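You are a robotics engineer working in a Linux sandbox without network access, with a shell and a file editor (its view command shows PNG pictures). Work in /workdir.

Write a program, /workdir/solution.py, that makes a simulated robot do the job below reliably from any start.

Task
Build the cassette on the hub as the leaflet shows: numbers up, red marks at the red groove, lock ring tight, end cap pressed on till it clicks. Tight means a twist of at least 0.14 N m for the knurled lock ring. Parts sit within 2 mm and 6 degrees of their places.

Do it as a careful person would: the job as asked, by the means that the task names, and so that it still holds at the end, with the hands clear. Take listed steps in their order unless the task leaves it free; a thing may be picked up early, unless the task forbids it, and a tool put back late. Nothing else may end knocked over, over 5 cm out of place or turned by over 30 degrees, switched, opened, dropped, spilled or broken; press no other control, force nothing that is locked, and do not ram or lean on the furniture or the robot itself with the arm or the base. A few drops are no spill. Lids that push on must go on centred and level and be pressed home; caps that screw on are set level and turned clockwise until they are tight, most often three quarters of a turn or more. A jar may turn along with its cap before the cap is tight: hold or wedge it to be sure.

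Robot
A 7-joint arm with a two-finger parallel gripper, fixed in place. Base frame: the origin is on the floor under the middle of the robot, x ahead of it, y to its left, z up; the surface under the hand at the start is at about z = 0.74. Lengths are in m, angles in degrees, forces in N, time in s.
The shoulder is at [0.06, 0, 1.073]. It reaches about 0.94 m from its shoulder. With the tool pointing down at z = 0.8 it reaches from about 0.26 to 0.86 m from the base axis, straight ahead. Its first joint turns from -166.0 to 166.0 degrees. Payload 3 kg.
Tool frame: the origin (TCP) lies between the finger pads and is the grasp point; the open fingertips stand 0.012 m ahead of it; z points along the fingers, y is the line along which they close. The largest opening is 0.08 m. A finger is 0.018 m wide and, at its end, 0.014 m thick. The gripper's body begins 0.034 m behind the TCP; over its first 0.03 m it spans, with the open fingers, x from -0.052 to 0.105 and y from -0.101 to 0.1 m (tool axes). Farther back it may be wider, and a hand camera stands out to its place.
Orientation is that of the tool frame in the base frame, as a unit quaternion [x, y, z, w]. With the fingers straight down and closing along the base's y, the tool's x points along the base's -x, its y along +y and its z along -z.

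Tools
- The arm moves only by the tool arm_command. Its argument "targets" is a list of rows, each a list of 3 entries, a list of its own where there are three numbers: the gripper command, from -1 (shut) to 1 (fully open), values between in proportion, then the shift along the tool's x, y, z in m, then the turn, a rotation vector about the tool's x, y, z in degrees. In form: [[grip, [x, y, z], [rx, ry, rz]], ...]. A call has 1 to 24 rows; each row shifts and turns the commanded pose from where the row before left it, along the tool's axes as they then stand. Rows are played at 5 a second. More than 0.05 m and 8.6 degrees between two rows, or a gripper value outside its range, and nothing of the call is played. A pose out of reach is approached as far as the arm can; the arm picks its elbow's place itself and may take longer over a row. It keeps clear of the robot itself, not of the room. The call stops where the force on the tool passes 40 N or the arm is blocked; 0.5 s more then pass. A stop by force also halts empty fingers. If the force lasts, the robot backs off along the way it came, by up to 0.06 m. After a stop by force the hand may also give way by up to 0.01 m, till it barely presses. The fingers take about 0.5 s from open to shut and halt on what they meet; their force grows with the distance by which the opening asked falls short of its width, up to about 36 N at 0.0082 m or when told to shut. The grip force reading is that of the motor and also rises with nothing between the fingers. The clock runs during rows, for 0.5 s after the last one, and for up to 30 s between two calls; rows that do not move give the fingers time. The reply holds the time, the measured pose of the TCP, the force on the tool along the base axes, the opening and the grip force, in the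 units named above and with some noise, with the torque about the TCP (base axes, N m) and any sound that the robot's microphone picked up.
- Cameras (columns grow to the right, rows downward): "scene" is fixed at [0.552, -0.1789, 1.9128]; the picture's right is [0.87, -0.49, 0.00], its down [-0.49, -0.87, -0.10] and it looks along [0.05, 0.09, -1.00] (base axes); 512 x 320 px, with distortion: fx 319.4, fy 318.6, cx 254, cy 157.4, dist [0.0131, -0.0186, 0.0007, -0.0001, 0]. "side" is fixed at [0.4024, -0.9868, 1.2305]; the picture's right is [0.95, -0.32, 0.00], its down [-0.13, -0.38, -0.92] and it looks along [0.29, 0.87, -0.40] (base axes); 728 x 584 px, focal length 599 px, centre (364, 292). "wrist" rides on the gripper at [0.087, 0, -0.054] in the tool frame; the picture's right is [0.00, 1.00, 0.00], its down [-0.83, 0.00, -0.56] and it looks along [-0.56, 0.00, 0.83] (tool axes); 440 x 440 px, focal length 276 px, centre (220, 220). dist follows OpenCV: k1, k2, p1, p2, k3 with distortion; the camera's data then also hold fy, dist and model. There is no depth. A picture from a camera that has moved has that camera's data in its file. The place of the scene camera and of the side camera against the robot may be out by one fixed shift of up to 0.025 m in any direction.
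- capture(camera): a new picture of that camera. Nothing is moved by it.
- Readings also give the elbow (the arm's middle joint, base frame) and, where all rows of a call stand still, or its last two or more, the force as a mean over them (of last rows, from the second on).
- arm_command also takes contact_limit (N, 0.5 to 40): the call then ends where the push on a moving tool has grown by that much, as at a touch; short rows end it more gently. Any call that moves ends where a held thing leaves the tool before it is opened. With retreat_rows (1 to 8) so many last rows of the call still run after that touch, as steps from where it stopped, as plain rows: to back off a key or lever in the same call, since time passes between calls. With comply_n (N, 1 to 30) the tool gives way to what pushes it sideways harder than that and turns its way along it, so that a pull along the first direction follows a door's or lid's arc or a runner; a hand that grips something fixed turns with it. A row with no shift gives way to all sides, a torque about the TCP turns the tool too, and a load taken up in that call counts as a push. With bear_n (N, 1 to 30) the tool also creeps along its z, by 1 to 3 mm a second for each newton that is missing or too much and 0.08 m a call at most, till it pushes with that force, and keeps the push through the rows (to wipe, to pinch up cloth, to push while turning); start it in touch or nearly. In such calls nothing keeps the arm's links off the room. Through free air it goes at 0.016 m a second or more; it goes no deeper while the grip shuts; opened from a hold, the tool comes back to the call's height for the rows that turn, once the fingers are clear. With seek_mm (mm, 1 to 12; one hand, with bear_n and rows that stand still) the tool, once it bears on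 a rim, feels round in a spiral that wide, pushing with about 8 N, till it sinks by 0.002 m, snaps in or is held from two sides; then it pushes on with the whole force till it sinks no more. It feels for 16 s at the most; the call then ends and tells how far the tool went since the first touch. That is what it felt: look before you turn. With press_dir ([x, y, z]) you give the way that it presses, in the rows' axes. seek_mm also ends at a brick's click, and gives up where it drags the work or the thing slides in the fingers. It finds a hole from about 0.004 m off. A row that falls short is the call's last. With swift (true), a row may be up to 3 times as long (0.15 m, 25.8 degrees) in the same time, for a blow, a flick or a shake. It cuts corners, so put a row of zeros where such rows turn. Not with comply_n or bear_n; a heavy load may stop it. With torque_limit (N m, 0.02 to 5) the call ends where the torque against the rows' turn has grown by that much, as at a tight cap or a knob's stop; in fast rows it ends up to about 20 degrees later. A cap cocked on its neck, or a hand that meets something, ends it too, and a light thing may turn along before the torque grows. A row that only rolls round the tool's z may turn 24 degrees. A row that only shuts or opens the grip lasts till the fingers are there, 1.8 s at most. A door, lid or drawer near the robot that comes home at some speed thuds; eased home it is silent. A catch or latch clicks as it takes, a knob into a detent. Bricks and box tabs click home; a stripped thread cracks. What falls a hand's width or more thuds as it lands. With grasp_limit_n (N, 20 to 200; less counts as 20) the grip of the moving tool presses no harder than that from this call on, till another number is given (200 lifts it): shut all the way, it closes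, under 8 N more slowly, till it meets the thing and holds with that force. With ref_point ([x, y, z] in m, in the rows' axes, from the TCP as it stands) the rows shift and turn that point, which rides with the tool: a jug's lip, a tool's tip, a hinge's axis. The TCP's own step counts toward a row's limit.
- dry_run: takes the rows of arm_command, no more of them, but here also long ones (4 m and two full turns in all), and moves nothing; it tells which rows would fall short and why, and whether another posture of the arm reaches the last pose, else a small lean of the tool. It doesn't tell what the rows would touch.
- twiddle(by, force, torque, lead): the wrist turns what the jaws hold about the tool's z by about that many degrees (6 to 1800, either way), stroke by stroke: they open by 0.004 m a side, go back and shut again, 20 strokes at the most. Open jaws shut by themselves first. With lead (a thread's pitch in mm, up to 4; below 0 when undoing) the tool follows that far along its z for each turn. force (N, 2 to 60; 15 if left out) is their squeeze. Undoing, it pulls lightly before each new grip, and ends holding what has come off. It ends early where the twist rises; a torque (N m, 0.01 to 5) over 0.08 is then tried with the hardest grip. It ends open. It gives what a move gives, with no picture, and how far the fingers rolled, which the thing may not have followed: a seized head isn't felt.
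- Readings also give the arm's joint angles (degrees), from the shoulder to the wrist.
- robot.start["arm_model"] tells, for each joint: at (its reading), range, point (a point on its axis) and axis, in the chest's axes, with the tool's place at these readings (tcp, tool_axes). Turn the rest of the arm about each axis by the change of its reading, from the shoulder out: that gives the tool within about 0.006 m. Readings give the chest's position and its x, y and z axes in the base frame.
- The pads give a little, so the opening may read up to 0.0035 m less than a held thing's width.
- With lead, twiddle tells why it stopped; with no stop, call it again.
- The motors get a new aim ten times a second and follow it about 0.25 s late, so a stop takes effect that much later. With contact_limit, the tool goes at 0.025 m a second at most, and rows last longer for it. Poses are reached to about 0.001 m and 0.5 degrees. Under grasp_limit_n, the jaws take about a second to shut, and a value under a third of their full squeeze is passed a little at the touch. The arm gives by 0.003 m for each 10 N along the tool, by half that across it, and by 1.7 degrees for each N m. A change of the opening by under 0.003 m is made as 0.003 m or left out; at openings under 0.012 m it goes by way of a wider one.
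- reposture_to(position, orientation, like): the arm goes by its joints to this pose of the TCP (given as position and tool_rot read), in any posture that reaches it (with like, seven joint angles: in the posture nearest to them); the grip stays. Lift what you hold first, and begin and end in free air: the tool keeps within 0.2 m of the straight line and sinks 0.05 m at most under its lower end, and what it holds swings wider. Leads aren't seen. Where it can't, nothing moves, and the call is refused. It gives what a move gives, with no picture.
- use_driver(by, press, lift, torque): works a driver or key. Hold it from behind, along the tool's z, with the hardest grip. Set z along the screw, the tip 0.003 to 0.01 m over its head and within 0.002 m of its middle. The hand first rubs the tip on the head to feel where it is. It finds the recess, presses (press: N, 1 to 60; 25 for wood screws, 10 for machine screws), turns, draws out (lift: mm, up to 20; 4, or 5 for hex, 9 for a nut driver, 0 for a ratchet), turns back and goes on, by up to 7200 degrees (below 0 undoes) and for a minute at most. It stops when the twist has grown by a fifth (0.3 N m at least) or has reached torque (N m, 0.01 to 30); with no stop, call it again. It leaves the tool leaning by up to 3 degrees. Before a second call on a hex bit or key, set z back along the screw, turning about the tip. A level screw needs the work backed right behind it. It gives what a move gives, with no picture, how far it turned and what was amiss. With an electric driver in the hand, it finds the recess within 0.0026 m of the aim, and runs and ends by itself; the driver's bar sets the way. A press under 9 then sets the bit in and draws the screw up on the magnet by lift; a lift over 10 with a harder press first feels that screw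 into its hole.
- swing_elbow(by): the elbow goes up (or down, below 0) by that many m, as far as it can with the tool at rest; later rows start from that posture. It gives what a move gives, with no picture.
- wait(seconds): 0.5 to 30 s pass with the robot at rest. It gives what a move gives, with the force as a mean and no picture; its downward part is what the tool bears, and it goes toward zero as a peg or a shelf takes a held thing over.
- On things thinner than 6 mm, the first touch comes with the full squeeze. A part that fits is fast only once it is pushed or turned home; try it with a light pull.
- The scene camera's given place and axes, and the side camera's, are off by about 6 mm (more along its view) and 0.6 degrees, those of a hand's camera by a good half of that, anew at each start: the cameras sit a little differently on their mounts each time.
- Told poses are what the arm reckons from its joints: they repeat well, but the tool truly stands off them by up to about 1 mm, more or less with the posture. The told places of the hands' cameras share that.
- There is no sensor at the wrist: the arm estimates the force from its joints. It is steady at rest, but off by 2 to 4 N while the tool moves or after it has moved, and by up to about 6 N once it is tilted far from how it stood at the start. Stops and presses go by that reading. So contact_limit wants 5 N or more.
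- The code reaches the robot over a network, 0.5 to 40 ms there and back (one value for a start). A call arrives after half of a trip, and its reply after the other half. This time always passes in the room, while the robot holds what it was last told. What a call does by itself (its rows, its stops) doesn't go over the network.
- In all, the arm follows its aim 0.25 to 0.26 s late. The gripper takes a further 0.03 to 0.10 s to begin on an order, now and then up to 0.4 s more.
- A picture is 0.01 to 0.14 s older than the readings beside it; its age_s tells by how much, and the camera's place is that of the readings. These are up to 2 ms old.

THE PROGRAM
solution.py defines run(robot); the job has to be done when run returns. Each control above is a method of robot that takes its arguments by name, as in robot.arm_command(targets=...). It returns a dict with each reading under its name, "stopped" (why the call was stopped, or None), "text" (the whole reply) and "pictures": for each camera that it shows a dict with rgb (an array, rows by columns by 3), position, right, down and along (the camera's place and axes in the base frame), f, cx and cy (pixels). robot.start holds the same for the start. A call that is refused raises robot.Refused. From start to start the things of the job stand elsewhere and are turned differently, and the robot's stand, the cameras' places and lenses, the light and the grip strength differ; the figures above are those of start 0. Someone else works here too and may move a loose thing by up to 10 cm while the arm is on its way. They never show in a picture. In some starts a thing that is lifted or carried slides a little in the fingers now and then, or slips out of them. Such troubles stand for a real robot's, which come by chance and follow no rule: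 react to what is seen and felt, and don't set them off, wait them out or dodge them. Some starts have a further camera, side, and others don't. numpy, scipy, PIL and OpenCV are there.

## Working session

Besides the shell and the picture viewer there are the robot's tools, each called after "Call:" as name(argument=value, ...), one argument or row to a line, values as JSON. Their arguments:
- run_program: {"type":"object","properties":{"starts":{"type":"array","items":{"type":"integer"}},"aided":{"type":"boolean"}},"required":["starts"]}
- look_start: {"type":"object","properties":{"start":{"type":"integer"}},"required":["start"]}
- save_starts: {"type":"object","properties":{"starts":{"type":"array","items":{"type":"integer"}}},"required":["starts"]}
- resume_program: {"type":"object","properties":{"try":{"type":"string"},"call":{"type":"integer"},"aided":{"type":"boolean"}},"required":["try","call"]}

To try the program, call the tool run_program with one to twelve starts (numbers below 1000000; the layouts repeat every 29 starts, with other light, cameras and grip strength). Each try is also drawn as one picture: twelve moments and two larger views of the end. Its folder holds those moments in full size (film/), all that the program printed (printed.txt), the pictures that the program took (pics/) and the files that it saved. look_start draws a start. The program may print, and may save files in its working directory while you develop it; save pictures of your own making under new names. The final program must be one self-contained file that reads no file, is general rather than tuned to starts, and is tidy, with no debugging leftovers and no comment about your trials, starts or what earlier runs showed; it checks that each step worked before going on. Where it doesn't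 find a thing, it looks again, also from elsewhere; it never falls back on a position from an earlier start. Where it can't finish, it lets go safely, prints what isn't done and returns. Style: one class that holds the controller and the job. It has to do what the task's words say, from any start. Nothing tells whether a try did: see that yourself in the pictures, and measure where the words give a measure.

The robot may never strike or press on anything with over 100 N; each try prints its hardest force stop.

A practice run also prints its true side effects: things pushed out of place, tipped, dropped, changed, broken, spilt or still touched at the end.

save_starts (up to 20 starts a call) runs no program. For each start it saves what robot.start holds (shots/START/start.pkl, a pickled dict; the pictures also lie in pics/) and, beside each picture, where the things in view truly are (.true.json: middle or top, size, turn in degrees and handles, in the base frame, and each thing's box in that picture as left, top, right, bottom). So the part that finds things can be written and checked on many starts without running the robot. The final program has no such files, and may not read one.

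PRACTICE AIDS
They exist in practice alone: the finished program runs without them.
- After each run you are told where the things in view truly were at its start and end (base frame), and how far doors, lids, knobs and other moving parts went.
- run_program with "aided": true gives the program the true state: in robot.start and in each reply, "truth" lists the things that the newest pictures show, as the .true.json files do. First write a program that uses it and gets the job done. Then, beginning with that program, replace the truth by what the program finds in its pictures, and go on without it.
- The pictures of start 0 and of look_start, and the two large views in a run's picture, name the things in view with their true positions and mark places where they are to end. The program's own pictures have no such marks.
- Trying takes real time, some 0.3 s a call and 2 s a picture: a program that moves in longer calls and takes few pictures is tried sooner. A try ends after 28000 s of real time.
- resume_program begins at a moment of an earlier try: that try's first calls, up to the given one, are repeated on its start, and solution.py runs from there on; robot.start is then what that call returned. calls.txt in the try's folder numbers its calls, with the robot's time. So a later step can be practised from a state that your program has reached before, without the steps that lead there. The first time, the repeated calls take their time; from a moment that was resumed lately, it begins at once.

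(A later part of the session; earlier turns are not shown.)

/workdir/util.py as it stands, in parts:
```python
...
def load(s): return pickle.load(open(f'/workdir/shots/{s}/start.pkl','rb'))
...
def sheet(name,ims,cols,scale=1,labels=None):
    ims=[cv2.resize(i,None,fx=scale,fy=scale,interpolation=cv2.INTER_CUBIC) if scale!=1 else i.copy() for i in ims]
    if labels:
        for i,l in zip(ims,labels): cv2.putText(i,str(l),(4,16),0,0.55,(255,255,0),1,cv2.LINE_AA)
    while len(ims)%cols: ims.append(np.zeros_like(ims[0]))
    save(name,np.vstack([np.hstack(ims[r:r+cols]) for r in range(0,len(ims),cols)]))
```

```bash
                print('*', part.name, self.reply['clock'])  #D
                action = self.screw_on if part is LOCK_RING else self.press_on if part is END_CAP else self.stack
                action(part, top)
                self.done += 1
        except (RuntimeError, self.robot.Refused) as trouble:
            print(f'Stopped: {trouble}. Not done:', ', '.join(part.name for part, _ in self.steps[self.done:]))
        else:
            print('The cassette is built: lock ring tight, end cap clicked on.')
        self.move(at_height(self.aim, max(self.aim[2, 3], TRAVEL + 40)))


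def run(robot):
    CassetteBuilder(robot).build()
E
cat > src/z_dbg.py <<'E'


import pickle as _pk, sys as _sys, builtins as _b
_log = open('log.txt', 'w')
def print(*a, **k):
    _b.print(*a, **k, file=_log); _log.flush()
    if str(a[0]).startswith(('Stopped', 'The cassette')): _b.print(*a)
np.set_printoptions(suppress=True, linewidth=200)
_n = [0]
def _shoot(self):
    rep = self.robot.capture(camera='wrist')
    f = _sys._getframe(1)
    if f.f_code.co_name == 'look': f = f.f_back
    name = 'c%03d_%02d_%s' % (_n[0], self.done, f.f_code.co_name); _n[0] += 1
    _pk.dump(dict(shot=rep['pictures']['wrist'], opening=self.opening, mount=self.mount, hub=self.hub, truth=rep.get('truth'), joints=self.reply['joint angles']), open(name + '.pkl', 'wb'))
    print('      [%s]' % name[:4], end='')
    return rep['pictures']['wrist'], self.opening
CassetteBuilder.shoot = _shoot
E
cat > mk.py <<'E'
import sys,glob,re
final=len(sys.argv)>1 and sys.argv[1]=='final'
s=''.join(open(f).read() for f in sorted(glob.glob('/workdir/src/[a-y]_*.py')))
if final:
    s=''.join(l for l in s.splitlines(True) if not l.rstrip().endswith('#D')).replace('Refused as e:','Refused:')
else: 
    open('/workdir/lib.py','w').write(s); s+=open('/workdir/src/z_dbg.py').read()
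open('/workdir/solution.py','w').write(s); compile(s,'s','exec'); print(len(s.splitlines()),'lines')
E
python3 mk.py; cat > tv4.py <<'E'
from util import *
from lib import *
import time
np.set_printoptions(precision=2,suppress=True,linewidth=200)
ims=[]
for s in range(12):
    D=[pickle.load(open(f,'rb')) for f in sorted(glob.glob(f'runs/011_start{s}/c00*.pkl'))]
    shots=[(d['pictures']['wrist'],d['pose']['opening']*1e3) for d in D]
    b=CassetteBuilder(Record(start=load(s))); t=time.time()
    b.mount,q=calibrate([make_picture(*x) for x in shots]); P=[make_picture(*x,b.mount) for x in shots]
    hubs=sort_out([seen for p in P for seen in find(p,HUB,HUB_RIM,on_plane(p,p.centre,HUB_RIM),240)])
    b.hub=level(hubs[0].pose[:3,3],180); b.table_hue=np.median([hue_of(p.tones[:300]) for p in P],(0,1,2))
    print(s,len(hubs),b.hub[:3,3],groove_angle(hubs[0].picture,b.hub),b.table_hue)
    b.take_stock(P); print('  t',time.time()-t,len(b.sightings))
    p=P[1]; ims.append(np.where((norm(hue_of(p.tones)-b.table_hue,axis=-1)<0.11)[...,None],0,p.tones**2).astype(np.uint8))
    if s in (3,9,10):
      for part in (LOCK_RING,END_CAP):
        t=time.time(); seen=b.locate(part); g=b.choose_grip(seen,part.slanted,0); sp=b.free_spot(seen,g); print('   ',None if sp is None else sp[:3,3],time.time()-t)
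      for i,(part,top) in enumerate(b.steps[:-2]):
        t=time.time(); seen=b.locate(part); g=b.choose_grip(seen,part.grips,i,[b.hub]*2 if part.teeth else [])
        if g is None: print('NONE',part.name)
sheet('bare',ims,4,0.7)
E
python3 tv4.py > tmp/o.txt; cut -c1-150 tmp/o.txt | head -70;  grep stock tmp/o.txt | head -3
```

```text
1038 lines
0 1 [ 599.58 -101.63  889.44] (np.float64(180.60474226248098), np.float32(0.526099)) [0.93 1.09 0.98]
  stock [('spo', 692, 265, 0.93), ('23T', 540, 100, 0.8), ('14T', 501, 208, 0.77), ('32T', 679, -314, 0.75), ('29T', 686, 101, 0.73), ('16T', 537, -31
  t 18.67067527770996 20
1 1 [599.27   0.64 889.3 ] (np.float64(-182.14521737255177), np.float32(0.48549864)) [0.96 1.09 0.94]
  stock [('spo', 751, 367, 0.93), ('23T', 619, 183, 0.81), ('29T', 763, 202, 0.78), ('20T', 625, -379, 0.74), ('32T', 748, -205, 0.73), ('14T', 568, 2
  t 18.113638401031494 20
2 1 [598.76   0.81 889.3 ] (np.float64(-180.029341452852), np.float32(0.52517617)) [0.91 1.08 1.  ]
  stock [('spo', 683, 351, 0.93), ('23T', 565, 159, 0.81), ('20T', 575, -374, 0.79), ('32T', 654, -177, 0.77), ('16T', 513, -158, 0.76), ('26T', 697, 
  t 17.124428749084473 20
3 1 [ 602.2  -198.2   889.52] (np.float64(-182.137331032822), np.float32(0.57847387)) [0.94 1.09 0.97]
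  stock [('spo', 748, 136, 0.95), ('23T', 620, -48, 0.82), ('18T', 602, 161, 0.79), ('14T', 565, 55, 0.76), ('16T', 586, -380, 0.72), ('29T', 763, -29
  t 17.15025520324707 20
  grip lock ring cost 1.14 room 14 yaw 120 pitch 15
    [ 436.95 -163.09  753.42] 0.0819401741027832
  grip end cap cost 0.03 room 25 yaw 60 pitch 20
    [ 443.76 -262.01  761.16] 0.09842705726623535
  grip spoke guard cost 0.02 room 87 yaw 92 pitch 30
  grip gold shim cost 0.00 room 77 yaw -0 pitch 30
  grip 32T sprocket cost 0.15 room 85 yaw -160 pitch 30
  grip spacer cost 0.00 room 33 yaw -60 pitch 30
  grip 29T sprocket cost 0.06 room 40 yaw -68 pitch 30
  grip spacer cost 0.01 room 60 yaw 0 pitch 30
  grip 26T sprocket cost 0.14 room 84 yaw 135 pitch 30
  grip spacer cost 0.00 room 28 yaw 20 pitch 30
  grip 23T sprocket cost 0.03 room 48 yaw 37 pitch 30
  grip spacer cost 0.00 room 78 yaw -60 pitch 30
  grip 20T sprocket cost 0.05 room 78 yaw 55 pitch 32
  grip spacer cost 0.00 room 78 yaw 0 pitch 30
  grip 18T sprocket cost 0.01 room 63 yaw -13 pitch 30
  grip spacer cost 0.02 room 78 yaw -120 pitch 30
  grip 16T sprocket cost 0.00 room 60 yaw -50 pitch 30
  grip spacer cost 0.15 room 20 yaw 80 pitch 30
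  grip 14T sprocket cost 0.00 room 76 yaw 7 pitch 30
  grip 12T sprocket cost 0.04 room 87 yaw 25 pitch 30
4 1 [ 600.37 -149.6   889.23] (np.float64(180.2462477378742), np.float32(0.39077032)) [0.93 1.09 0.97]
  stock [('spo', 648, 217, 0.93), ('18T', 501, 200, 0.8), ('23T', 574, 4, 0.79), ('14T', 495, 88, 0.77), ('29T', 707, 63, 0.73), ('16T', 595, -347, 0.
  t 17.66521167755127 20
5 1 [ 600.02 -198.29  889.46] (np.float64(-180.26557650266676), np.float32(0.5733875)) [0.91 1.09 1.  ]
  stock [('spo', 763, 122, 0.94), ('23T', 611, -42, 0.8), ('32T', 677, -390, 0.77), ('14T', 571, 66, 0.75), ('18T', 622, 166, 0.74), ('16T', 535, -387
  t 16.932605743408203 21
6 1 [ 599.52 -197.2   889.55] (np.float64(-181.39599896424826), np.float32(0.5395534)) [0.93 1.09 0.98]
  stock [('spo', 708, 177, 0.95), ('23T', 571, -1, 0.82), ('18T', 564, 209, 0.8), ('14T', 522, 105, 0.78), ('29T', 715, 12, 0.75), ('16T', 593, -354, 
  t 17.341670513153076 20
7 1 [650.27  -1.2  889.24] (np.float64(-181.00962189722247), np.float32(0.6744774)) [0.94 1.08 0.98]
  stock [('spo', 749, 372, 0.92), ('23T', 611, 194, 0.81), ('29T', 756, 207, 0.76), ('32T', 753, -249, 0.74), ('16T', 620, -198, 0.72), ('18T', 605, 4
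  t 17.319008827209473 21
8 1 [599.43 -49.64 889.59] (np.float64(-180.9821062576257), np.float32(0.56884146)) [0.95 1.08 0.96]
  stock [('spo', 748, 307, 0.93), ('23T', 627, 118, 0.81), ('14T', 569, 219, 0.77), ('29T', 770, 145, 0.73), ('18T', 601, 325, 0.73), ('16T', 613, -23
  t 15.893412590026855 19
9 1 [598.25  -0.42 889.3 ] (np.float64(-180.30932840321148), np.float32(0.46543598)) [0.92 1.08 1.  ]
  stock [('spo', 746, 370, 0.92), ('23T', 629, 178, 0.79), ('29T', 772, 208, 0.77), ('20T', 598, -352, 0.75), ('16T', 563, -129, 0.73), ('12T', 576, -
  t 16.022149801254272 20
  grip lock ring cost 1.76 room 4 yaw 0 pitch 20
    [451.94  65.78 753.48] 0.09459042549133301
  grip end cap cost 0.00 room 28 yaw 180 pitch 20
    [767.63  34.67 760.99] 0.06542658805847168
  grip spoke guard cost 0.03 room 86 yaw -84 pitch 30
  grip gold shim cost 0.00 room 77 yaw -0 pitch 30
  grip 32T sprocket cost 0.02 room 28 yaw 29 pitch 30
  grip spacer cost 0.00 room 30 yaw 0 pitch 30
  grip 29T sprocket cost 0.05 room 86 yaw 116 pitch 30
  grip spacer cost 0.01 room 77 yaw -0 pitch 30
  grip 26T sprocket cost 0.12 room 86 yaw 88 pitch 30
  grip spacer cost 0.01 room 77 yaw 0 pitch 30
  grip 23T sprocket cost 0.02 room 75 yaw 41 pitch 30
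  grip spacer cost 0.00 room 27 yaw 0 pitch 30
  grip 20T sprocket cost 0.02 room 80 yaw 4 pitch 32
  grip spacer cost 0.01 room 78 yaw 0 pitch 30
  grip 18T sprocket cost 0.00 room 64 yaw 21 pitch 30
  grip spacer cost 0.03 room 29 yaw -80 pitch 30
  stock [('spo', 692, 265, 0.93), ('23T', 540, 100, 0.8), ('14T', 501, 208, 0.77), ('32T', 679, -314, 0.75), ('29T', 686, 101, 0.73), ('16T', 537, -310, 0.73), ('18T', 551, 308, 0.72), ('loc', 453, -52, 0.96), ('20T', 621, -518, 0.62), ('spa', 445, -317, 0.92), ('end', 427, -160, 0.92), ('spa', 488, -460, 0.9), ('spa', 510, -531, 0.89), ('spa', 467, -389, 0.88), ('spa', 445, 144, 0.88), ('26T', 737, -457, 0.57), ('spa', 438, 70, 0.87), ('spa', 459, 287, 0.86), ('12T', 575, -418, 0.56), ('gol', 584, 195, 0.77)]
  stock [('spo', 751, 367, 0.93), ('23T', 619, 183, 0.81), ('29T', 763, 202, 0.78), ('20T', 625, -379, 0.74), ('32T', 748, -205, 0.73), ('14T', 568, 288, 0.71), ('18T', 605, 393, 0.7), ('16T', 616, -154, 0.7), ('12T', 616, -269, 0.69), ('spa', 522, -205, 0.95), ('26T', 755, -360, 0.64), ('end', 434, -17, 0.94), ('loc', 392, 45, 0.93), ('spa', 517, -353, 0.93), ('spa', 519, -279, 0.93), ('spa', 516, 361, 0.92), ('spa', 527, -130, 0.91), ('spa', 520, 217, 0.91), ('spa', 520, 141, 0.89), ('gol', 653, 285, 0.8)]
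  stock [('spo', 683, 351, 0.93), ('23T', 565, 159, 0.81), ('20T', 575, -374, 0.79), ('32T', 654, -177, 0.77), ('16T', 513, -158, 0.76), ('26T', 697, -325, 0.75), ('29T', 708, 188, 0.75), ('12T', 539, -270, 0.75), ('18T', 536, 366, 0.74), ('14T', 506, 258, 0.74), ('loc', 393, 12, 0.96), ('spa', 448, -303, 0.93), ('spa', 463, 184, 0.91), ('spa', 462, -376, 0.91), ('end', 495, 28, 0.91), ('spa', 470, 110, 0.9), ('spa', 435, -229, 0.89), ('spa', 421, -155, 0.89), ('spa', 449, 327, 0.83), ('gol', 591, 261, 0.82)]
```

Call:
run_program(
  starts=[0,3],
)

```text
start 0: the program ran to its end; ended at 826 s after 534 calls; force stops 0; side effects: none; picture: runs/024_start0/film.png
truly, at the start (base frame, m): spoke guard middle [0.693, 0.269, 0.765], turned -95.0 degrees; gold shim middle [0.586, 0.198, 0.765], turned -95.0 degrees; thirty-two tooth sprocket middle [0.681, -0.313, 0.765], turned -108.0 degrees; black spacer middle [0.439, 0.071, 0.765], turned -95.0 degrees; twenty-nine tooth sprocket middle [0.688, 0.104, 0.765], turned -45.0 degrees; black spacer middle [0.446, 0.146, 0.765], turned -95.0 degrees; twenty-six tooth sprocket middle [0.741, -0.457, 0.765], turned -53.0 degrees; black spacer middle [0.447, -0.317, 0.765], turned -73.0 degrees; twenty-three tooth sprocket middle [0.542, 0.102, 0.765], turned -120.0 degrees; black spacer middle [0.469, -0.389, 0.765], turned -73.0 degrees; twenty tooth sprocket middle [0.624, -0.519, 0.765], turned -13.0 degrees; black spacer middle [0.491, -0.461, 0.765], turned -73.0 degrees; eighteen tooth sprocket middle [0.552, 0.312, 0.765], turned -65.0 degrees; black spacer middle [0.513, -0.532, 0.765], turned -73.0 degrees; sixteen tooth sprocket middle [0.538, -0.309, 0.765], turned -128.0 degrees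; black spacer middle [0.459, 0.29, 0.765], turned -95.0 degrees
truly, at the end (base frame, m): spoke guard middle [0.6, -0.1, 0.85], turned 180.0 degrees; gold shim middle [0.6, -0.101, 0.853], turned -92.0 degrees; thirty-two tooth sprocket middle [0.6, -0.1, 0.855], turned -90.0 degrees; black spacer middle [0.6, -0.101, 0.882], turned -96.0 degrees; twenty-nine tooth sprocket middle [0.6, -0.1, 0.859], turned -90.0 degrees; black spacer middle [0.6, -0.101, 0.874], turned -89.0 degrees; twenty-six tooth sprocket middle [0.6, -0.1, 0.863], turned -90.0 degrees; black spacer middle [0.6, -0.1, 0.857], turned -74.0 degrees; twenty-three tooth sprocket middle [0.6, -0.1, 0.868], turned -90.0 degrees; black spacer middle [0.6, -0.1, 0.87], turned -71.0 degrees; twenty tooth sprocket middle [0.6, -0.1, 0.872], turned -90.0 degrees; black spacer middle [0.6, -0.101, 0.861], turned -74.0 degrees; eighteen tooth sprocket middle [0.6, -0.1, 0.876], turned -90.0 degrees; black spacer middle [0.6, -0.101, 0.865], turned -73.0 degrees; sixteen tooth sprocket middle [0.599, -0.1, 0.88], turned -90.0 degrees; black spacer middle [0.6, -0.101, 0.878], turned -93.0 degrees
The cassette is built: lock ring tight, end cap clicked on.

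start 3: the program ran to its end; ended at 420 s after 342 calls; force stops 0; side effects: none; picture: runs/024_start3/film.png
truly, at the start (base frame, m): spoke guard middle [0.749, 0.134, 0.765], turned -89.0 degrees; gold shim middle [0.651, 0.051, 0.765], turned -89.0 degrees; thirty-two tooth sprocket middle [0.714, -0.437, 0.765], turned -130.0 degrees; black spacer middle [0.519, -0.092, 0.765], turned -89.0 degrees; twenty-nine tooth sprocket middle [0.763, -0.03, 0.765], turned -39.0 degrees; black spacer middle [0.517, -0.017, 0.765], turned -89.0 degrees; twenty-six tooth sprocket middle [0.716, -0.593, 0.765], turned -75.0 degrees; black spacer middle [0.496, -0.353, 0.765], turned -95.0 degrees; twenty-three tooth sprocket middle [0.618, -0.049, 0.765], turned -114.0 degrees; black spacer middle [0.489, -0.428, 0.765], turned -95.0 degrees; twenty tooth sprocket middle [0.584, -0.606, 0.765], turned -35.0 degrees; black spacer middle [0.483, -0.503, 0.765], turned -95.0 degrees; eighteen tooth sprocket middle [0.603, 0.161, 0.765], turned -59.0 degrees; black spacer middle [0.476, -0.577, 0.765], turned -95.0 degrees; sixteen tooth sprocket middle [0.583, -0.379, 0.765], turned -150.0 degrees; black spacer middle [0.514, 0.128, 0.765], turned -89.0 degrees
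truly, at the end (base frame, m): spoke guard middle [0.6, -0.2, 0.85], turned -180.0 degrees; gold shim middle [0.6, -0.2, 0.853], turned -119.0 degrees; thirty-two tooth sprocket middle [0.6, -0.2, 0.855], turned -90.0 degrees; black spacer middle [0.519, -0.092, 0.765], turned -89.0 degrees; twenty-nine tooth sprocket middle [0.6, -0.2, 0.859], turned -90.0 degrees; black spacer middle [0.6, -0.201, 0.87], turned -118.0 degrees; twenty-six tooth sprocket middle [0.6, -0.2, 0.863], turned -90.0 degrees; black spacer middle [0.6, -0.2, 0.857], turned -64.0 degrees; twenty-three tooth sprocket middle [0.6, -0.2, 0.868], turned -90.0 degrees; black spacer middle [0.6, -0.201, 0.861], turned -118.0 degrees; twenty tooth sprocket middle [0.604, -0.2, 0.889], turned -90.0 degrees; black spacer middle [0.6, -0.201, 0.865], turned -64.0 degrees; eighteen tooth sprocket middle [0.603, 0.161, 0.765], turned -59.0 degrees; black spacer middle [0.476, -0.577, 0.765], turned -95.0 degrees; sixteen tooth sprocket middle [0.583, -0.379, 0.765], turned -150.0 degrees; black spacer middle [0.514, 0.128, 0.765], turned -89.0 degrees
Stopped: the 20T sprocket did not go on. Not done: 20T sprocket, spacer, 18T sprocket, spacer, 16T sprocket, spacer, 14T sprocket, 12T sprocket, lock ring, end cap
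```

```bash
cd /workdir; cp solution.py tmp/sol024.py; sed 's/      \[c\([0-9]*\)\] */\1 /' runs/024_start0/log.txt | grep -v stock | cut -c1-135 | awk 'NR<45 || /20T/ {c=12} c-->0' | head -75; echo ......; tail -32 runs/024_start0/log.txt | cut -c1-150
```

```text
000 [c001]      [c002]      [c003]      [c004]cal [ 2.14 -2.15  0.56] [-0.18  0.05 -0.01] 0.87
005 [c006]      [c007]      [c008]hub [ 600.18 -100.98  890.18] groove 179.7 red 0.63 [0.8, 0.78, 0.8, 0.73]
009 [c010]* spoke guard 39.8
  grip spoke guard cost 0.01 room 84 yaw 85 pitch 30
011 [c012]    hover [694.3 268.2 766.3] d [2.1 2.1 0.7] [0.  0.5 0.4] sc 0.98 0.97
    down [ 0.9 -0.4 -0.3] F [-2.0, -2.2, 1.5] op 10.8
013 held [0.2 0.3 0.1] [-0.6 -0.2 -0.6] sc 0.91 op 10.8
014 held [ 0. -0. -0.] [-0.  -0.   0.1] sc 0.87 op 10.8
    sight [ 0.1  0.5 25.8] [  0.2   0.1 120.1] hub [0.2 0.3] q 0.74 e [-0.6 -0.1 -0.4] F [0.1, -0.2, 1.8]
015 held [ 0. -0. -0.] [ 0.  0. -0.] sc 0.92 op 10.8
    sight [-0.   0.1  6. ] [  0.2   0.1 120.1] hub [0.3 0.9] q 0.82 e [-0.1  0.6  0. ] F [-0.1, -0.6, 0.7]
016 held [-0. -0. -0.] [-0. -0.  0.] sc 0.91 op 10.8
    sight [  0.    0.3 -32.7] [  0.2   0.1 120.1] hub [0.3 0.5] q 0.77 e [-0.4 -0.6  0.2] F [-0.9, 0.0, 1.0]
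017 seat [-0.2  0.5 -1.2] [ 0.  -0.1  0.2] sc 0.94 True
* gold shim 68.3
  grip gold shim cost 0.00 room 77 yaw -0 pitch 30
018 [c019]    hover [587.4 198.  765.3] d [ 2.7  3.1 -0.5] [0.  0.4 0.3] sc 0.76 0.75
    down [-0.   0.3  0.2] F [-2.0, -0.3, 1.5] op 41.4
020 held [-2.   0.8  0.5] [-0.  0.  0.] sc 0.89 op 41.4
021 held [ 0.1 -0.   0. ] [-0.  0.  0.] sc 0.88 op 41.4
    sight [-0.5 -0.2 26.1] [  -0.    -0.1 -179.8] hub [-0.6 -0.4] q 0.79 e [-0.3  0.5 -0.2] F [-0.4, 0.1, 1.3]
022 held [-0.1 -0.   0. ] [0. 0. 0.] sc 0.81 op 41.4
    sight [0.3 0.8 6.2] [  -0.    -0.1 -179.9] hub [0.2 0.5] q 0.79 e [-0.1  0.4 -0.3] F [-1.1, 1.1, 1.5]
023 held [ 0.1  0.  -0.7] [ 0. -0.  0.] sc 0.78 op 41.4
    sight [-0.5  0.3 -3.5] [  -0.2   -0.1 -179.9] hub [-0.2  0.5] q 0.71 e [-0.  -0.1 -0.5] F [-0.2, -0.3, 1.5]
024 seat [ 0.2  0.1 -0.6] [-0.1  0.1  0. ] sc 0.56 True
* 32T sprocket 95.2
  grip 32T sprocket cost 0.04 room 38 yaw 42 pitch 30
025 [c026]    hover [ 681.2 -314.3  765.5] d [ 2.4 -0.1 -2.5] [-0.2 -0.2  0.1] sc 0.92 0.92
    down [ 0.1  0.3 -0.2] F [-0.6, -1.7, 0.7] op 6.1
027 held [0.4 0.8 0.3] [-0.3  0.2 -0.4] sc 0.85 op 6.1
028 held [-0. -0.  0.] [ 0.1 -0.1  0. ] sc 0.75 op 6.1
    sight [ 0.2  0.9 25.8] [-0.3  0.   0. ] hub [0.6 0.2] q 0.72 e [ 0.1 -0.4 -0.1] F [-0.9, -2.2, 1.2]
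029 held [ 0. -0.  0.] [0. 0. 0.] sc 0.78 op 6.1
    sight [-0.2  0.8  6.2] [-0.3  0.   0. ] hub [ 0.3 -0.1] q 0.63 e [-0.5 -0.6  0. ] F [-0.1, -0.7, -0.2]
030 held [ 0. -0.  0.] [-0.1 -0.1  0.1] sc 0.76 op 6.1
    sight [ 0.1  0.3 -2. ] [ 0.2 -0.   0.2] hub [ 0.3 -0. ] q 0.63 e [-0.3  0.8 -0.3] F [-0.4, 1.3, 0.5]
031 seat [ 0.   0.1 -0.2] [ 0.1 -0.2  0.3] sc 0.57 True
* spacer 121.6
  grip spacer cost 0.01 room 66 yaw 0 pitch 30
032 [c033]    hover [ 447.  -317.1  767.1] d [ 2.  -0.5  1.4] [-0.1  0.3 -0.2] sc 0.72 0.72
    down [-0.2 -0.6 -0.3] F [-0.8, -1.3, 1.9] op 41.4
034 held [ 0.6 -1.1 -0.7] [0. 0. 0.] sc 0.84 op 41.4
035 held [ 0.  -0.1  0. ] [0. 0. 0.] sc 0.78 op 41.4
    sight [-0.5  0.4 26.7] [   0.    -0.2 -180. ] hub [-0.2  0.2] q 0.77 e [-0.1  0.2  0.2] F [-0.1, -0.8, 0.5]
036 held [-0.4  0.2  0.2] [ 0. -0. -0.] sc 0.67 op 41.4
    sight [0.4 0.3 6.6] [   0.    -0.1 -180. ] hub [ 0.1 -0.1] q 0.76 e [ 0.2 -0.3  0.1] F [-0.1, -1.8, 1.9]
037 held [ 0.3 -0.1 -0.5] [ 0.  0. -0.] sc 0.74 op 41.4
    sight [-0.3  0.3 -2.7] [   0.1    0.3 -179.8] hub [0.4 0.3] q 0.78 e [-0.2  0.9 -0.3] F [-1.2, 0.2, 2.0]
038 seat [ 0.7  0.1 -0.6] [-0.   0.1  0. ] sc 0.56 True
* 29T sprocket 148.6
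  grip 29T sprocket cost 0.01 room 88 yaw 45 pitch 30
039 [c040]    hover [688.5 102.9 765.9] d [ 2.8  2.2 -0.7] [-0.5 -0.2 -1.1] sc 0.92 0.92
    down [ 0.3  0.  -0.1] F [-1.5, -1.5, 2.5] op 5.9
041 held [-0.   0.2  0.2] [-0.5  0.2 -0.4] sc 0.83 op 5.9
* 20T sprocket 315.2
  grip 20T sprocket cost 0.05 room 80 yaw 77 pitch 32
081 [c082]    hover [ 624.6 -519.5  766.4] d [ 4.3 -2.2 -0. ] [0.2 0.3 0.5] sc 0.93 0.92
    down [ 0.5 -0.3 -0.7] F [-2.0, -1.1, 6.1] op 5.9
083 held [ 0.   0.  -0.2] [-2.8  1.2 -0.8] sc 0.81 op 5.9
084 held [-0.  -0.2  0.5] [-0.2  0.1  0.4] sc 0.50 op 5.9
    sight [-0.2  0.5 26.8] [ 0.2 -0.1  0.3] hub [0.1 0.3] q 0.75 e [-0.1  0.4 -0.1] F [-0.6, 1.1, 1.3]
085 held [ 0.   0.  -0.8] [-0.3 -1.3 -0.1] sc 0.49 op 5.9
    sight [-0.3  0.6  5.7] [0.5 1.2 0.2] hub [0.3 0.3] q 0.71 e [ 0.1 -0.2  0.4] F [-0.6, -1.0, 1.4]
086 held [ 0.2  0.1 -2.2] [ 0.5 -4.7 -0.1] sc 0.74 op 5.9
    sight [-0.1  0.3 -3.5] [-0.4  4.6  0.1] hub [0.1 0.2] q 0.76 e [-0.2 -0.1  0.7] F [0.6, 1.3, 0.1]
087 seat [-0.2  0.1 -0.5] [ 0.1 -0.1  0.3] sc 0.56 True
* spacer 345.1
......
      [c144]    held [ 0.1  0.  -0.2] [-0.4  0.2 -0.4] sc 0.69 op 50.2
    sight [-0.9  0.1  8.3] [ 0.2 -0.4 -0.4] hub [0.1 1.1] q 0.72 e [-0.2  0.2 -0.3] F [0.4, 0.0, 1.2]
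      [c145]    held [ 0.2 -0.4 -0.2] [ 0.5 -0.1  0.2] sc 0.53 op 50.2
    sight [-0.   0.4  1.3] [-0.7  0.2  0.4] hub [0.4 0.6] q 0.80 e [-0.2 -0.3 -0.1] F [-0.7, 0.6, 1.5]
      [c146]    seat [-0.2  0.5 -0.8] [-0.1 -0.   1. ] sc 0.51 True
* lock ring 560.1
      [c147]  grip lock ring cost 0.99 room 11 yaw 120 pitch 0
      [c148]      [c149]    hover [455.3 -49.1 753.3] d [ 2.6  0.8 -0.4] [ 0.6 -0.2 -0.2] sc 0.90 0.91
    down [ 0.5 -0.  -0.3] F [-1.6, -1.4, 1.6] op 38.2
      [c150]    held [-0.1  0.5  0.3] [ 0. -0. -0.] sc 0.91 op 38.2
      [c151]    held [-0.2  0.2 -0.3] [-0.  0. -0.] sc 0.80 op 38.2
    axis [0.6 0. ]
    ring at [-0.8  0.5 15.5] [-4.7, -0.2, 6.5]
    tw [-0.4  0.8 15.5] None 360.0 None
    tw [ 0.4  1.4 15.2] None 360.0 None
    tw [ 0.1  1.2 14.8] None 360.0 None
    tw [-0.4  0.7 14.2] None 360.0 None
    tw [-0.1  0.9 13.7] None 360.0 None
    tw [ 0.4  1.  13.7] None 360.0 None
    tw [ 0.6  1.  13.8] the twist at the wrist rose to the torque asked for 17.0 None
      [c152]    seat [-0.5 -0.2 -2.2] [-0.  -0.2  0. ] sc 0.75 True
* end cap 782.5
      [c153]  grip end cap cost 0.35 room 25 yaw 60 pitch 0
      [c154]      [c155]    hover [ 429.8 -160.5  760.9] d [ 2.5  0.6 -0.2] [ 0.  -0.1  0.7] sc 0.90 0.88
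    down [-0.6 -0.7 -0.6] F [-0.9, -0.5, 1.3] op 19.4
      [c156]    held [ 1.   0.5 -0.5] [-0.  0. -0.] sc 0.91 op 19.4
      [c157]    held [-0.1 -0.1  0.1] [ 0.  0. -0.] sc 0.87 op 19.4
    axis [ 0.1 -0.3]
    HEARD snap
    cap [ 0.4  1.4 21.4] 13.7 [-5.1, 3.4, 16.5] True
      [c158]    seat [ 0.5 -0.1 -1. ] [ 0.2 -0.2  0. ] sc 0.81 True
The cassette is built: lock ring tight, end cap clicked on.
```

```bash
cd /workdir && head -20 runs/024_start3/log.txt | grep -v stock | cut -c1-150; tail -22 runs/024_start3/log.txt | cut -c1-150; grep -h seat runs/024_start0/log.txt | cut -c1-90
```

```text
      [c000]      [c001]      [c002]      [c003]      [c004]cal [-1.33  1.7   3.28] [-0.02 -0.12  0.1 ] 0.88
      [c005]      [c006]      [c007]      [c008]hub [ 600.71 -200.17  889.8 ] groove 180.3 red 0.57 [0.84, 0.81, 0.84, 0.8]
      [c009]  grip lock ring cost 1.49 room 5 yaw -45 pitch 20
      [c010]      [c011]    hover [ 516.9 -163.1  753.6] d [ 1.   0.  -0.3] [ 0.2 -0.5  0.4] sc 0.81 0.81
    down [-0.3 -0.4 -0.3] F [1.3, -0.3, 1.3] op 37.0
      [c012]    held [-0.9  0.2 -0.2] [-0. -0. -0.] sc 0.87 op 37.0
    spot [ 436. -163.  754.]
      [c013]      [c014]  grip end cap cost 0.03 room 24 yaw 60 pitch 20
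      [c015]    not at hover
      [c016]  grip end cap cost 1.24 room 9 yaw -0 pitch 20
      [c017]      [c018]    hover [ 535.3 -212.   760.4] d [ 2.1 -0.4 -1. ] [ 0.9  0.1 -0.1] sc 0.84 0.80
    down [ 0.2  0.4 -0.7] F [0.3, 0.3, 1.6] op 19.4
      [c019]    held [ 0.9  0.5 -0.2] [-0.  0.  0.] sc 0.75 op 19.4
    spot [ 433. -252.  761.]
      [c020]* spoke guard 109.5
  grip spoke guard cost 0.02 room 86 yaw 92 pitch 30
      [c021]      [c022]    hover [750.  134.7 766. ] d [ 1.6 -0.5 -0.2] [0.4 0.2 0.5] sc 0.98 0.97
    down [-0.  -0.2 -0.4] F [0.3, 0.2, 1.4] op 10.8
      [c023]    held [-0.1  0.6  0.5] [-0.4 -0.1 -0.6] sc 0.93 op 10.8
    sight [-0.   0.2 -1.2] [-0.1 -0.6 -0.1] hub [ 0.6 -0. ] q 0.76 e [0.1 0.4 0.5] F [-0.7, 2.0, 0.1]
      [c091]    seat [0.1 0.  0.5] [ 0.1 -0.  -0.1] sc 0.64 True
* spacer 370.7
  grip spacer cost 0.00 room 29 yaw 20 pitch 30
      [c092]      [c093]    hover [518.1 -16.3 766.3] d [-0.9 -0.9  0.2] [ 0.2  0.2 -0.7] sc 0.81 0.78
    down [ 0.5 -0.3  0.1] F [-0.9, 3.3, -0.4] op 41.2
      [c094]    held [ 0.2 -1.  -0.4] [-0. -0. -0.] sc 0.85 op 41.2
      [c095]    held [-0.1  0.   0.1] [-0.  0.  0.] sc 0.76 op 41.2
    sight [ 0.   0.4 26.6] [ -0.3   0.1 150. ] hub [ 0.2 -0.1] q 0.78 e [ 0.  -0.6 -0. ] F [0.1, 2.2, -0.5]
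      [c096]    held [-0.6  0.   0.8] [-0. -0. -0.] sc 0.74 op 41.2
    sight [0.2 0.4 6.6] [ -0.3   0.1 150. ] hub [ 0.3 -0.1] q 0.80 e [ 0.  -0.1  0. ] F [-1.2, 2.8, 0.5]
      [c097]    held [ 0.2  0.1 -0.4] [ 0. -0.  0.] sc 0.81 op 41.2
    sight [ 0.1  0.3 -2.5] [ -0.   -0.4 150. ] hub [ 0.1 -0.1] q 0.80 e [-0.7  0.2  0.3] F [-0.6, 2.3, 0.8]
      [c098]    seat [ 0.1 -0.   2.1] [ 0.   0.2 -0. ] sc 0.76 True
* 20T sprocket 397.4
  grip 20T sprocket cost 0.05 room 78 yaw 55 pitch 32
      [c099]      [c100]    hover [ 585.5 -606.4  765.4] d [ 0.2 -0.1 -0.5] [-0.   0.2 -0.2] sc 0.95 0.94
    down [ 0.7 -0.5 -2.1] F [-1.5, 1.0, 3.8] op 5.9
      [c101]    held [0.8 0.3 3.9] [-8.5  6.3 -0.1] sc 0.83 op 5.9
      [c102]    held [-0.3 -0.5 -1.1] [ 1.9 -2.3  1.2] sc 0.16 op 5.9
      [c103]    seat [0.2 0.1 0.8] [ 0.1  0.1 -0.3] sc 0.07 True
Stopped: the 20T sprocket did not go on. Not done: 20T sprocket, spacer, 18T sprocket, spacer, 16T sprocket, spacer, 14T sprocket, 12T sprocket, lock 
      [c017]    seat [-0.2  0.5 -1.2] [ 0.  -0.1  0.2] sc 0.94 True
      [c024]    seat [ 0.2  0.1 -0.6] [-0.1  0.1  0. ] sc 0.56 True
      [c031]    seat [ 0.   0.1 -0.2] [ 0.1 -0.2  0.3] sc 0.57 True
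      [c038]    seat [ 0.7  0.1 -0.6] [-0.   0.1  0. ] sc 0.56 True
      [c045]    seat [ 0.   0.2 -0.4] [-0.  -0.3  0.2] sc 0.49 True
      [c052]    seat [1. 0. 0.] [-0.   0.1  0. ] sc 0.56 True
      [c059]    seat [0.2 0.1 0.5] [ 0.1 -0.   0.3] sc 0.53 True
      [c066]    seat [-0.   0.1 -0.5] [-0. -0.  0.] sc 0.59 True
      [c073]    seat [-0. -0. -0.] [ 0.1 -0.   0.4] sc 0.56 True
      [c080]    seat [ 0.5 -0.1  0.7] [-0.   0.2  0. ] sc 0.54 True
      [c087]    seat [-0.2  0.1 -0.5] [ 0.1 -0.1  0.3] sc 0.56 True
      [c094]    seat [0.5 0.2 0.3] [ 0.1  0.1 -0. ] sc 0.54 False
      [c105]    seat [-0.1  0.1  0.2] [-0.  -0.2  0.7] sc 0.63 True
      [c112]    seat [1.  0.1 2.3] [ 0.   0.3 -0. ] sc 0.59 False
      [c119]    seat [-0.4  0.4 -0.6] [-0.1 -0.1  0. ] sc 0.57 True
      [c126]    seat [0.4 0.3 0.5] [-0.1  0.3  0. ] sc 0.96 True
      [c135]    seat [-0.4  0.  -1. ] [ 0.  -0.1  0.4] sc 0.60 True
      [c146]    seat [-0.2  0.5 -0.8] [-0.1 -0.   1. ] sc 0.51 True
      [c152]    seat [-0.5 -0.2 -2.2] [-0.  -0.2  0. ] sc 0.75 True
      [c158]    seat [ 0.5 -0.1 -1. ] [ 0.2 -0.2  0. ] sc 0.81 True
```

```bash
cd /workdir && cat > vw.py <<'E'
import sys
from util import *
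def ims(run,ids,crop=(40,420,30,410)):
    out=[];lab=[]
    for i in ids:
        f=glob.glob(f'/workdir/runs/{run}/c{int(i):03d}_*.pkl')[0]; d=pickle.load(open(f,'rb'))
        out.append(d['shot']['rgb'][crop[0]:crop[1],crop[2]:crop[3]]); lab.append(run[:3]+run[9:]+' '+f.split('/')[-1][:-4])
    return out,lab
if __name__=='__main__':
    I=[];L=[]; cols=4; sc=1; crop=(40,420,30,410)
    for a in sys.argv[1:]:
        if a.startswith('cols='): cols=int(a[5:]); continue
        if a.startswith('sc='): sc=float(a[3:]); continue
        if a.startswith('crop='): crop=tuple(map(int,a[5:].split(','))); continue
        run,ids=a.split(':'); i,l=ims(run,ids.split(','),crop); I+=i;L+=l
    sheet('v',I,cols,sc,L)
E
python3 vw.py 024_start3:100,101,102,103 024_start0:82,83,84,86; awk '/^\* 18T/,/^\* spacer/' runs/024_start0/log.txt | cut -c1-130; awk '/^\* 14T/,/^\* lock/' runs/024_start0/log.txt | cut -c1-130
```

```text
* 18T sprocket 371.5
  grip 18T sprocket cost 0.00 room 64 yaw 10 pitch 30
      [c095]      [c096]    hover [552.2 311.7 765.3] d [ 1.5  2.6 -0.9] [ 0.1  0.1 -0.2] sc 0.89 0.87
    down [ 0.5 -0.2 -0.5] F [-0.8, -1.6, 1.5] op 73.6
      [c097]    held [ 0.4 -0.2 -0.2] [-0.3  0.2 -0. ] sc 0.69 op 73.6
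      [c098]    held [-0.5  0.2  1.1] [0.5 0.4 0.2] sc 0.51 op 73.6
    sight [-0.1  0.5 28. ] [-0.5 -0.6  0.2] hub [-0.   0.2] q 0.70 e [ 0.3 -0.1  0.7] F [-0.6, -0.5, 0.2]
      [c099]    held [ 0.3 -0.2 -0.7] [-1.  -0.5 -0.2] sc 0.66 op 73.6
    sight [-0.8  0.6  5.7] [0.8 0.4 0.1] hub [0.4 0.5] q 0.80 e [0.6 0.1 0.3] F [-0.3, -0.2, 2.2]
      [c100]    held [-0.   0.   0.1] [-0.1  0.3 -0. ] sc 0.63 op 73.6
    sight [-1.   0.7  1.4] [ 0.1 -0.8 -0. ] hub [0.2 0.2] q 0.80 e [ 0.8 -0.4  3.2] F [-3.2, 0.4, 8.9]
    BLOCKED
      [c101]    held [ 0.1 -0.  -0.2] [ 0.1 -0.3  0. ] sc 0.67 op 73.6
    sight [-1.   0.3  7. ] [-0.2  0.3 -0. ] hub [-0.1  0.5] q 0.79 e [0.4 0.  0.8] F [-0.7, 0.4, -1.8]
      [c102]    held [-0.1  0.   0.2] [0.1 0.1 0.2] sc 0.63 op 73.6
    sight [-0.5  0.5  1.6] [-0.1 -0.2  0.1] hub [0.3 0.4] q 0.79 e [ 0.8 -0.4  3. ] F [-1.3, 0.6, 8.2]
    BLOCKED
      [c103]    held [ 0.  -0.  -0.2] [-0.   0.1 -0.2] sc 0.68 op 73.6
    sight [-0.4  0.5  6.5] [-0.  -0.1 -0.1] hub [0.5 0.2] q 0.79 e [-0.  -0.3  0.4] F [-0.6, -1.3, 0.0]
      [c104]    held [0.  0.  0.1] [-0.1 -0.1 -0. ] sc 0.67 op 73.6
    sight [-0.4  0.2 -1.4] [ 0.1 -0.2  0.3] hub [0.2 0.4] q 0.74 e [-0.1  0.7  0.5] F [-3.7, 2.6, 1.5]
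      [c105]    seat [-0.1  0.1  0.2] [-0.  -0.2  0.7] sc 0.63 True
* spacer 410.8
* 14T sprocket 491.5
  grip 14T sprocket cost 0.00 room 81 yaw 19 pitch 30
      [c127]      [c128]    hover [503.2 211.1 766. ] d [ 2.3  3.  -1.4] [ 0.  -0.3  1. ] sc 0.81 0.84
    down [-0.2  0.5 -0. ] F [-1.2, -0.7, 1.7] op 58.3
      [c129]    held [-0.2 -0.4 -0.7] [-1.2 -0.2  0.2] sc 0.66 op 58.3
      [c130]    held [-0.2 -0.1 -0. ] [ 0.6 -0.9  0.1] sc 0.42 op 58.3
    sight [-0.6  0.5 26.7] [-0.4  0.9  0.1] hub [0.1 0.4] q 0.68 e [0.5 0.1 0.6] F [-1.3, 0.0, 1.2]
      [c131]    held [-0.   0.1  0.2] [-0.6  0.5  0.1] sc 0.44 op 58.3
    sight [-0.4  0.4  7.1] [ 0.4 -0.3  0.2] hub [0.2 0.3] q 0.74 e [ 0.4 -0.2  0.5] F [-0.5, -1.6, 1.8]
      [c132]    held [-0.1 -0.1  0.1] [ 0.3 -0.4 -0.1] sc 0.50 op 58.3
    sight [-0.9  1.1  1. ] [-0.3  0.6  0.1] hub [0.  0.2] q 0.81 e [ 0.6 -0.3  3.1] F [1.0, -1.2, 8.1]
    BLOCKED
      [c133]    held [ 0.1  0.  -0. ] [-0.3  0.2 -0.2] sc 0.45 op 58.3
    sight [-0.4  0.4  6. ] [ 0.4 -0.5 -0.1] hub [-0.2  0.2] q 0.76 e [-0.2  0.1 -0.4] F [-0.2, 0.6, 2.3]
      [c134]    held [-0.1  0.   0. ] [ 0.2 -0.1  0.2] sc 0.59 op 58.3
    sight [ 0.1  0.3 -2.1] [-0.1 -0.   0.4] hub [0.2 0.3] q 0.77 e [-0.   0.3 -0. ] F [-0.6, 0.4, 1.2]
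      [c135]    seat [-0.4  0.  -1. ] [ 0.  -0.1  0.4] sc 0.60 True
* 12T sprocket 524.2
  grip 12T sprocket cost 0.01 room 89 yaw -53 pitch 30
      [c136]      [c137]    hover [ 577.9 -418.8  767.9] d [ 3.4 -1.4 -0.4] [ 0.3 -0.5 -0.8] sc 0.80 0.79
    down [-0.1  0.6 -0.6] F [-0.9, 0.0, 2.2] op 50.4
      [c138]    held [ 0.9  1.  -1.1] [ 0.2 -0.  -0.1] sc 0.71 op 50.2
      [c139]    held [-0.2  0.4  0.4] [-0.6 -0.5 -0.1] sc 0.68 op 50.4
    sight [-0.6  0.2 29.1] [ 0.6  0.4 -0.1] hub [0.1 0.7] q 0.78 e [ 0.8 -0.1  0.5] F [-0.8, 0.2, 2.3]
      [c140]    held [-0.1  0.2  0.7] [0.5 0.1 0.3] sc 0.62 op 50.2
    sight [-0.2 -0.2  9.1] [-0.6 -0.   0.2] hub [0.3 0.4] q 0.71 e [-0.  -0.1 -0.2] F [-0.3, 1.4, 2.1]
      [c141]    held [-0.1  0.1  0.4] [ 1.8  1.  -0.1] sc 0.55 op 50.2
    sight [-0.7  0.7  3.3] [-1.7 -1.   0. ] hub [0.3 0.5] q 0.67 e [ 0.4 -0.4  1.7] F [0.3, 0.5, 3.3]
    BLOCKED
      [c142]    held [ 0.  -0.  -0.2] [-0.4  0.4 -0.4] sc 0.64 op 50.2
    sight [-0.7  0.3  8.2] [ 0.2 -0.3 -0.4] hub [0.1 0.5] q 0.74 e [ 0.5 -0.2 -0.1] F [0.0, 0.6, 0.9]
      [c143]    held [-0.1  0.   0.5] [2.2 1.  0.5] sc 0.52 op 50.2
    sight [-0.3  0.3  3.5] [-2.2 -1.   0.5] hub [0.4 0.6] q 0.68 e [ 0.3 -0.1  1.8] F [-0.4, 0.8, 4.3]
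    BLOCKED
      [c144]    held [ 0.1  0.  -0.2] [-0.4  0.2 -0.4] sc 0.69 op 50.2
    sight [-0.9  0.1  8.3] [ 0.2 -0.4 -0.4] hub [0.1 1.1] q 0.72 e [-0.2  0.2 -0.3] F [0.4, 0.0, 1.2]
      [c145]    held [ 0.2 -0.4 -0.2] [ 0.5 -0.1  0.2] sc 0.53 op 50.2
    sight [-0.   0.4  1.3] [-0.7  0.2  0.4] hub [0.4 0.6] q 0.80 e [-0.2 -0.3 -0.1] F [-0.7, 0.6, 1.5]
      [c146]    seat [-0.2  0.5 -0.8] [-0.1 -0.   1. ] sc 0.51 True
* lock ring 560.1
```

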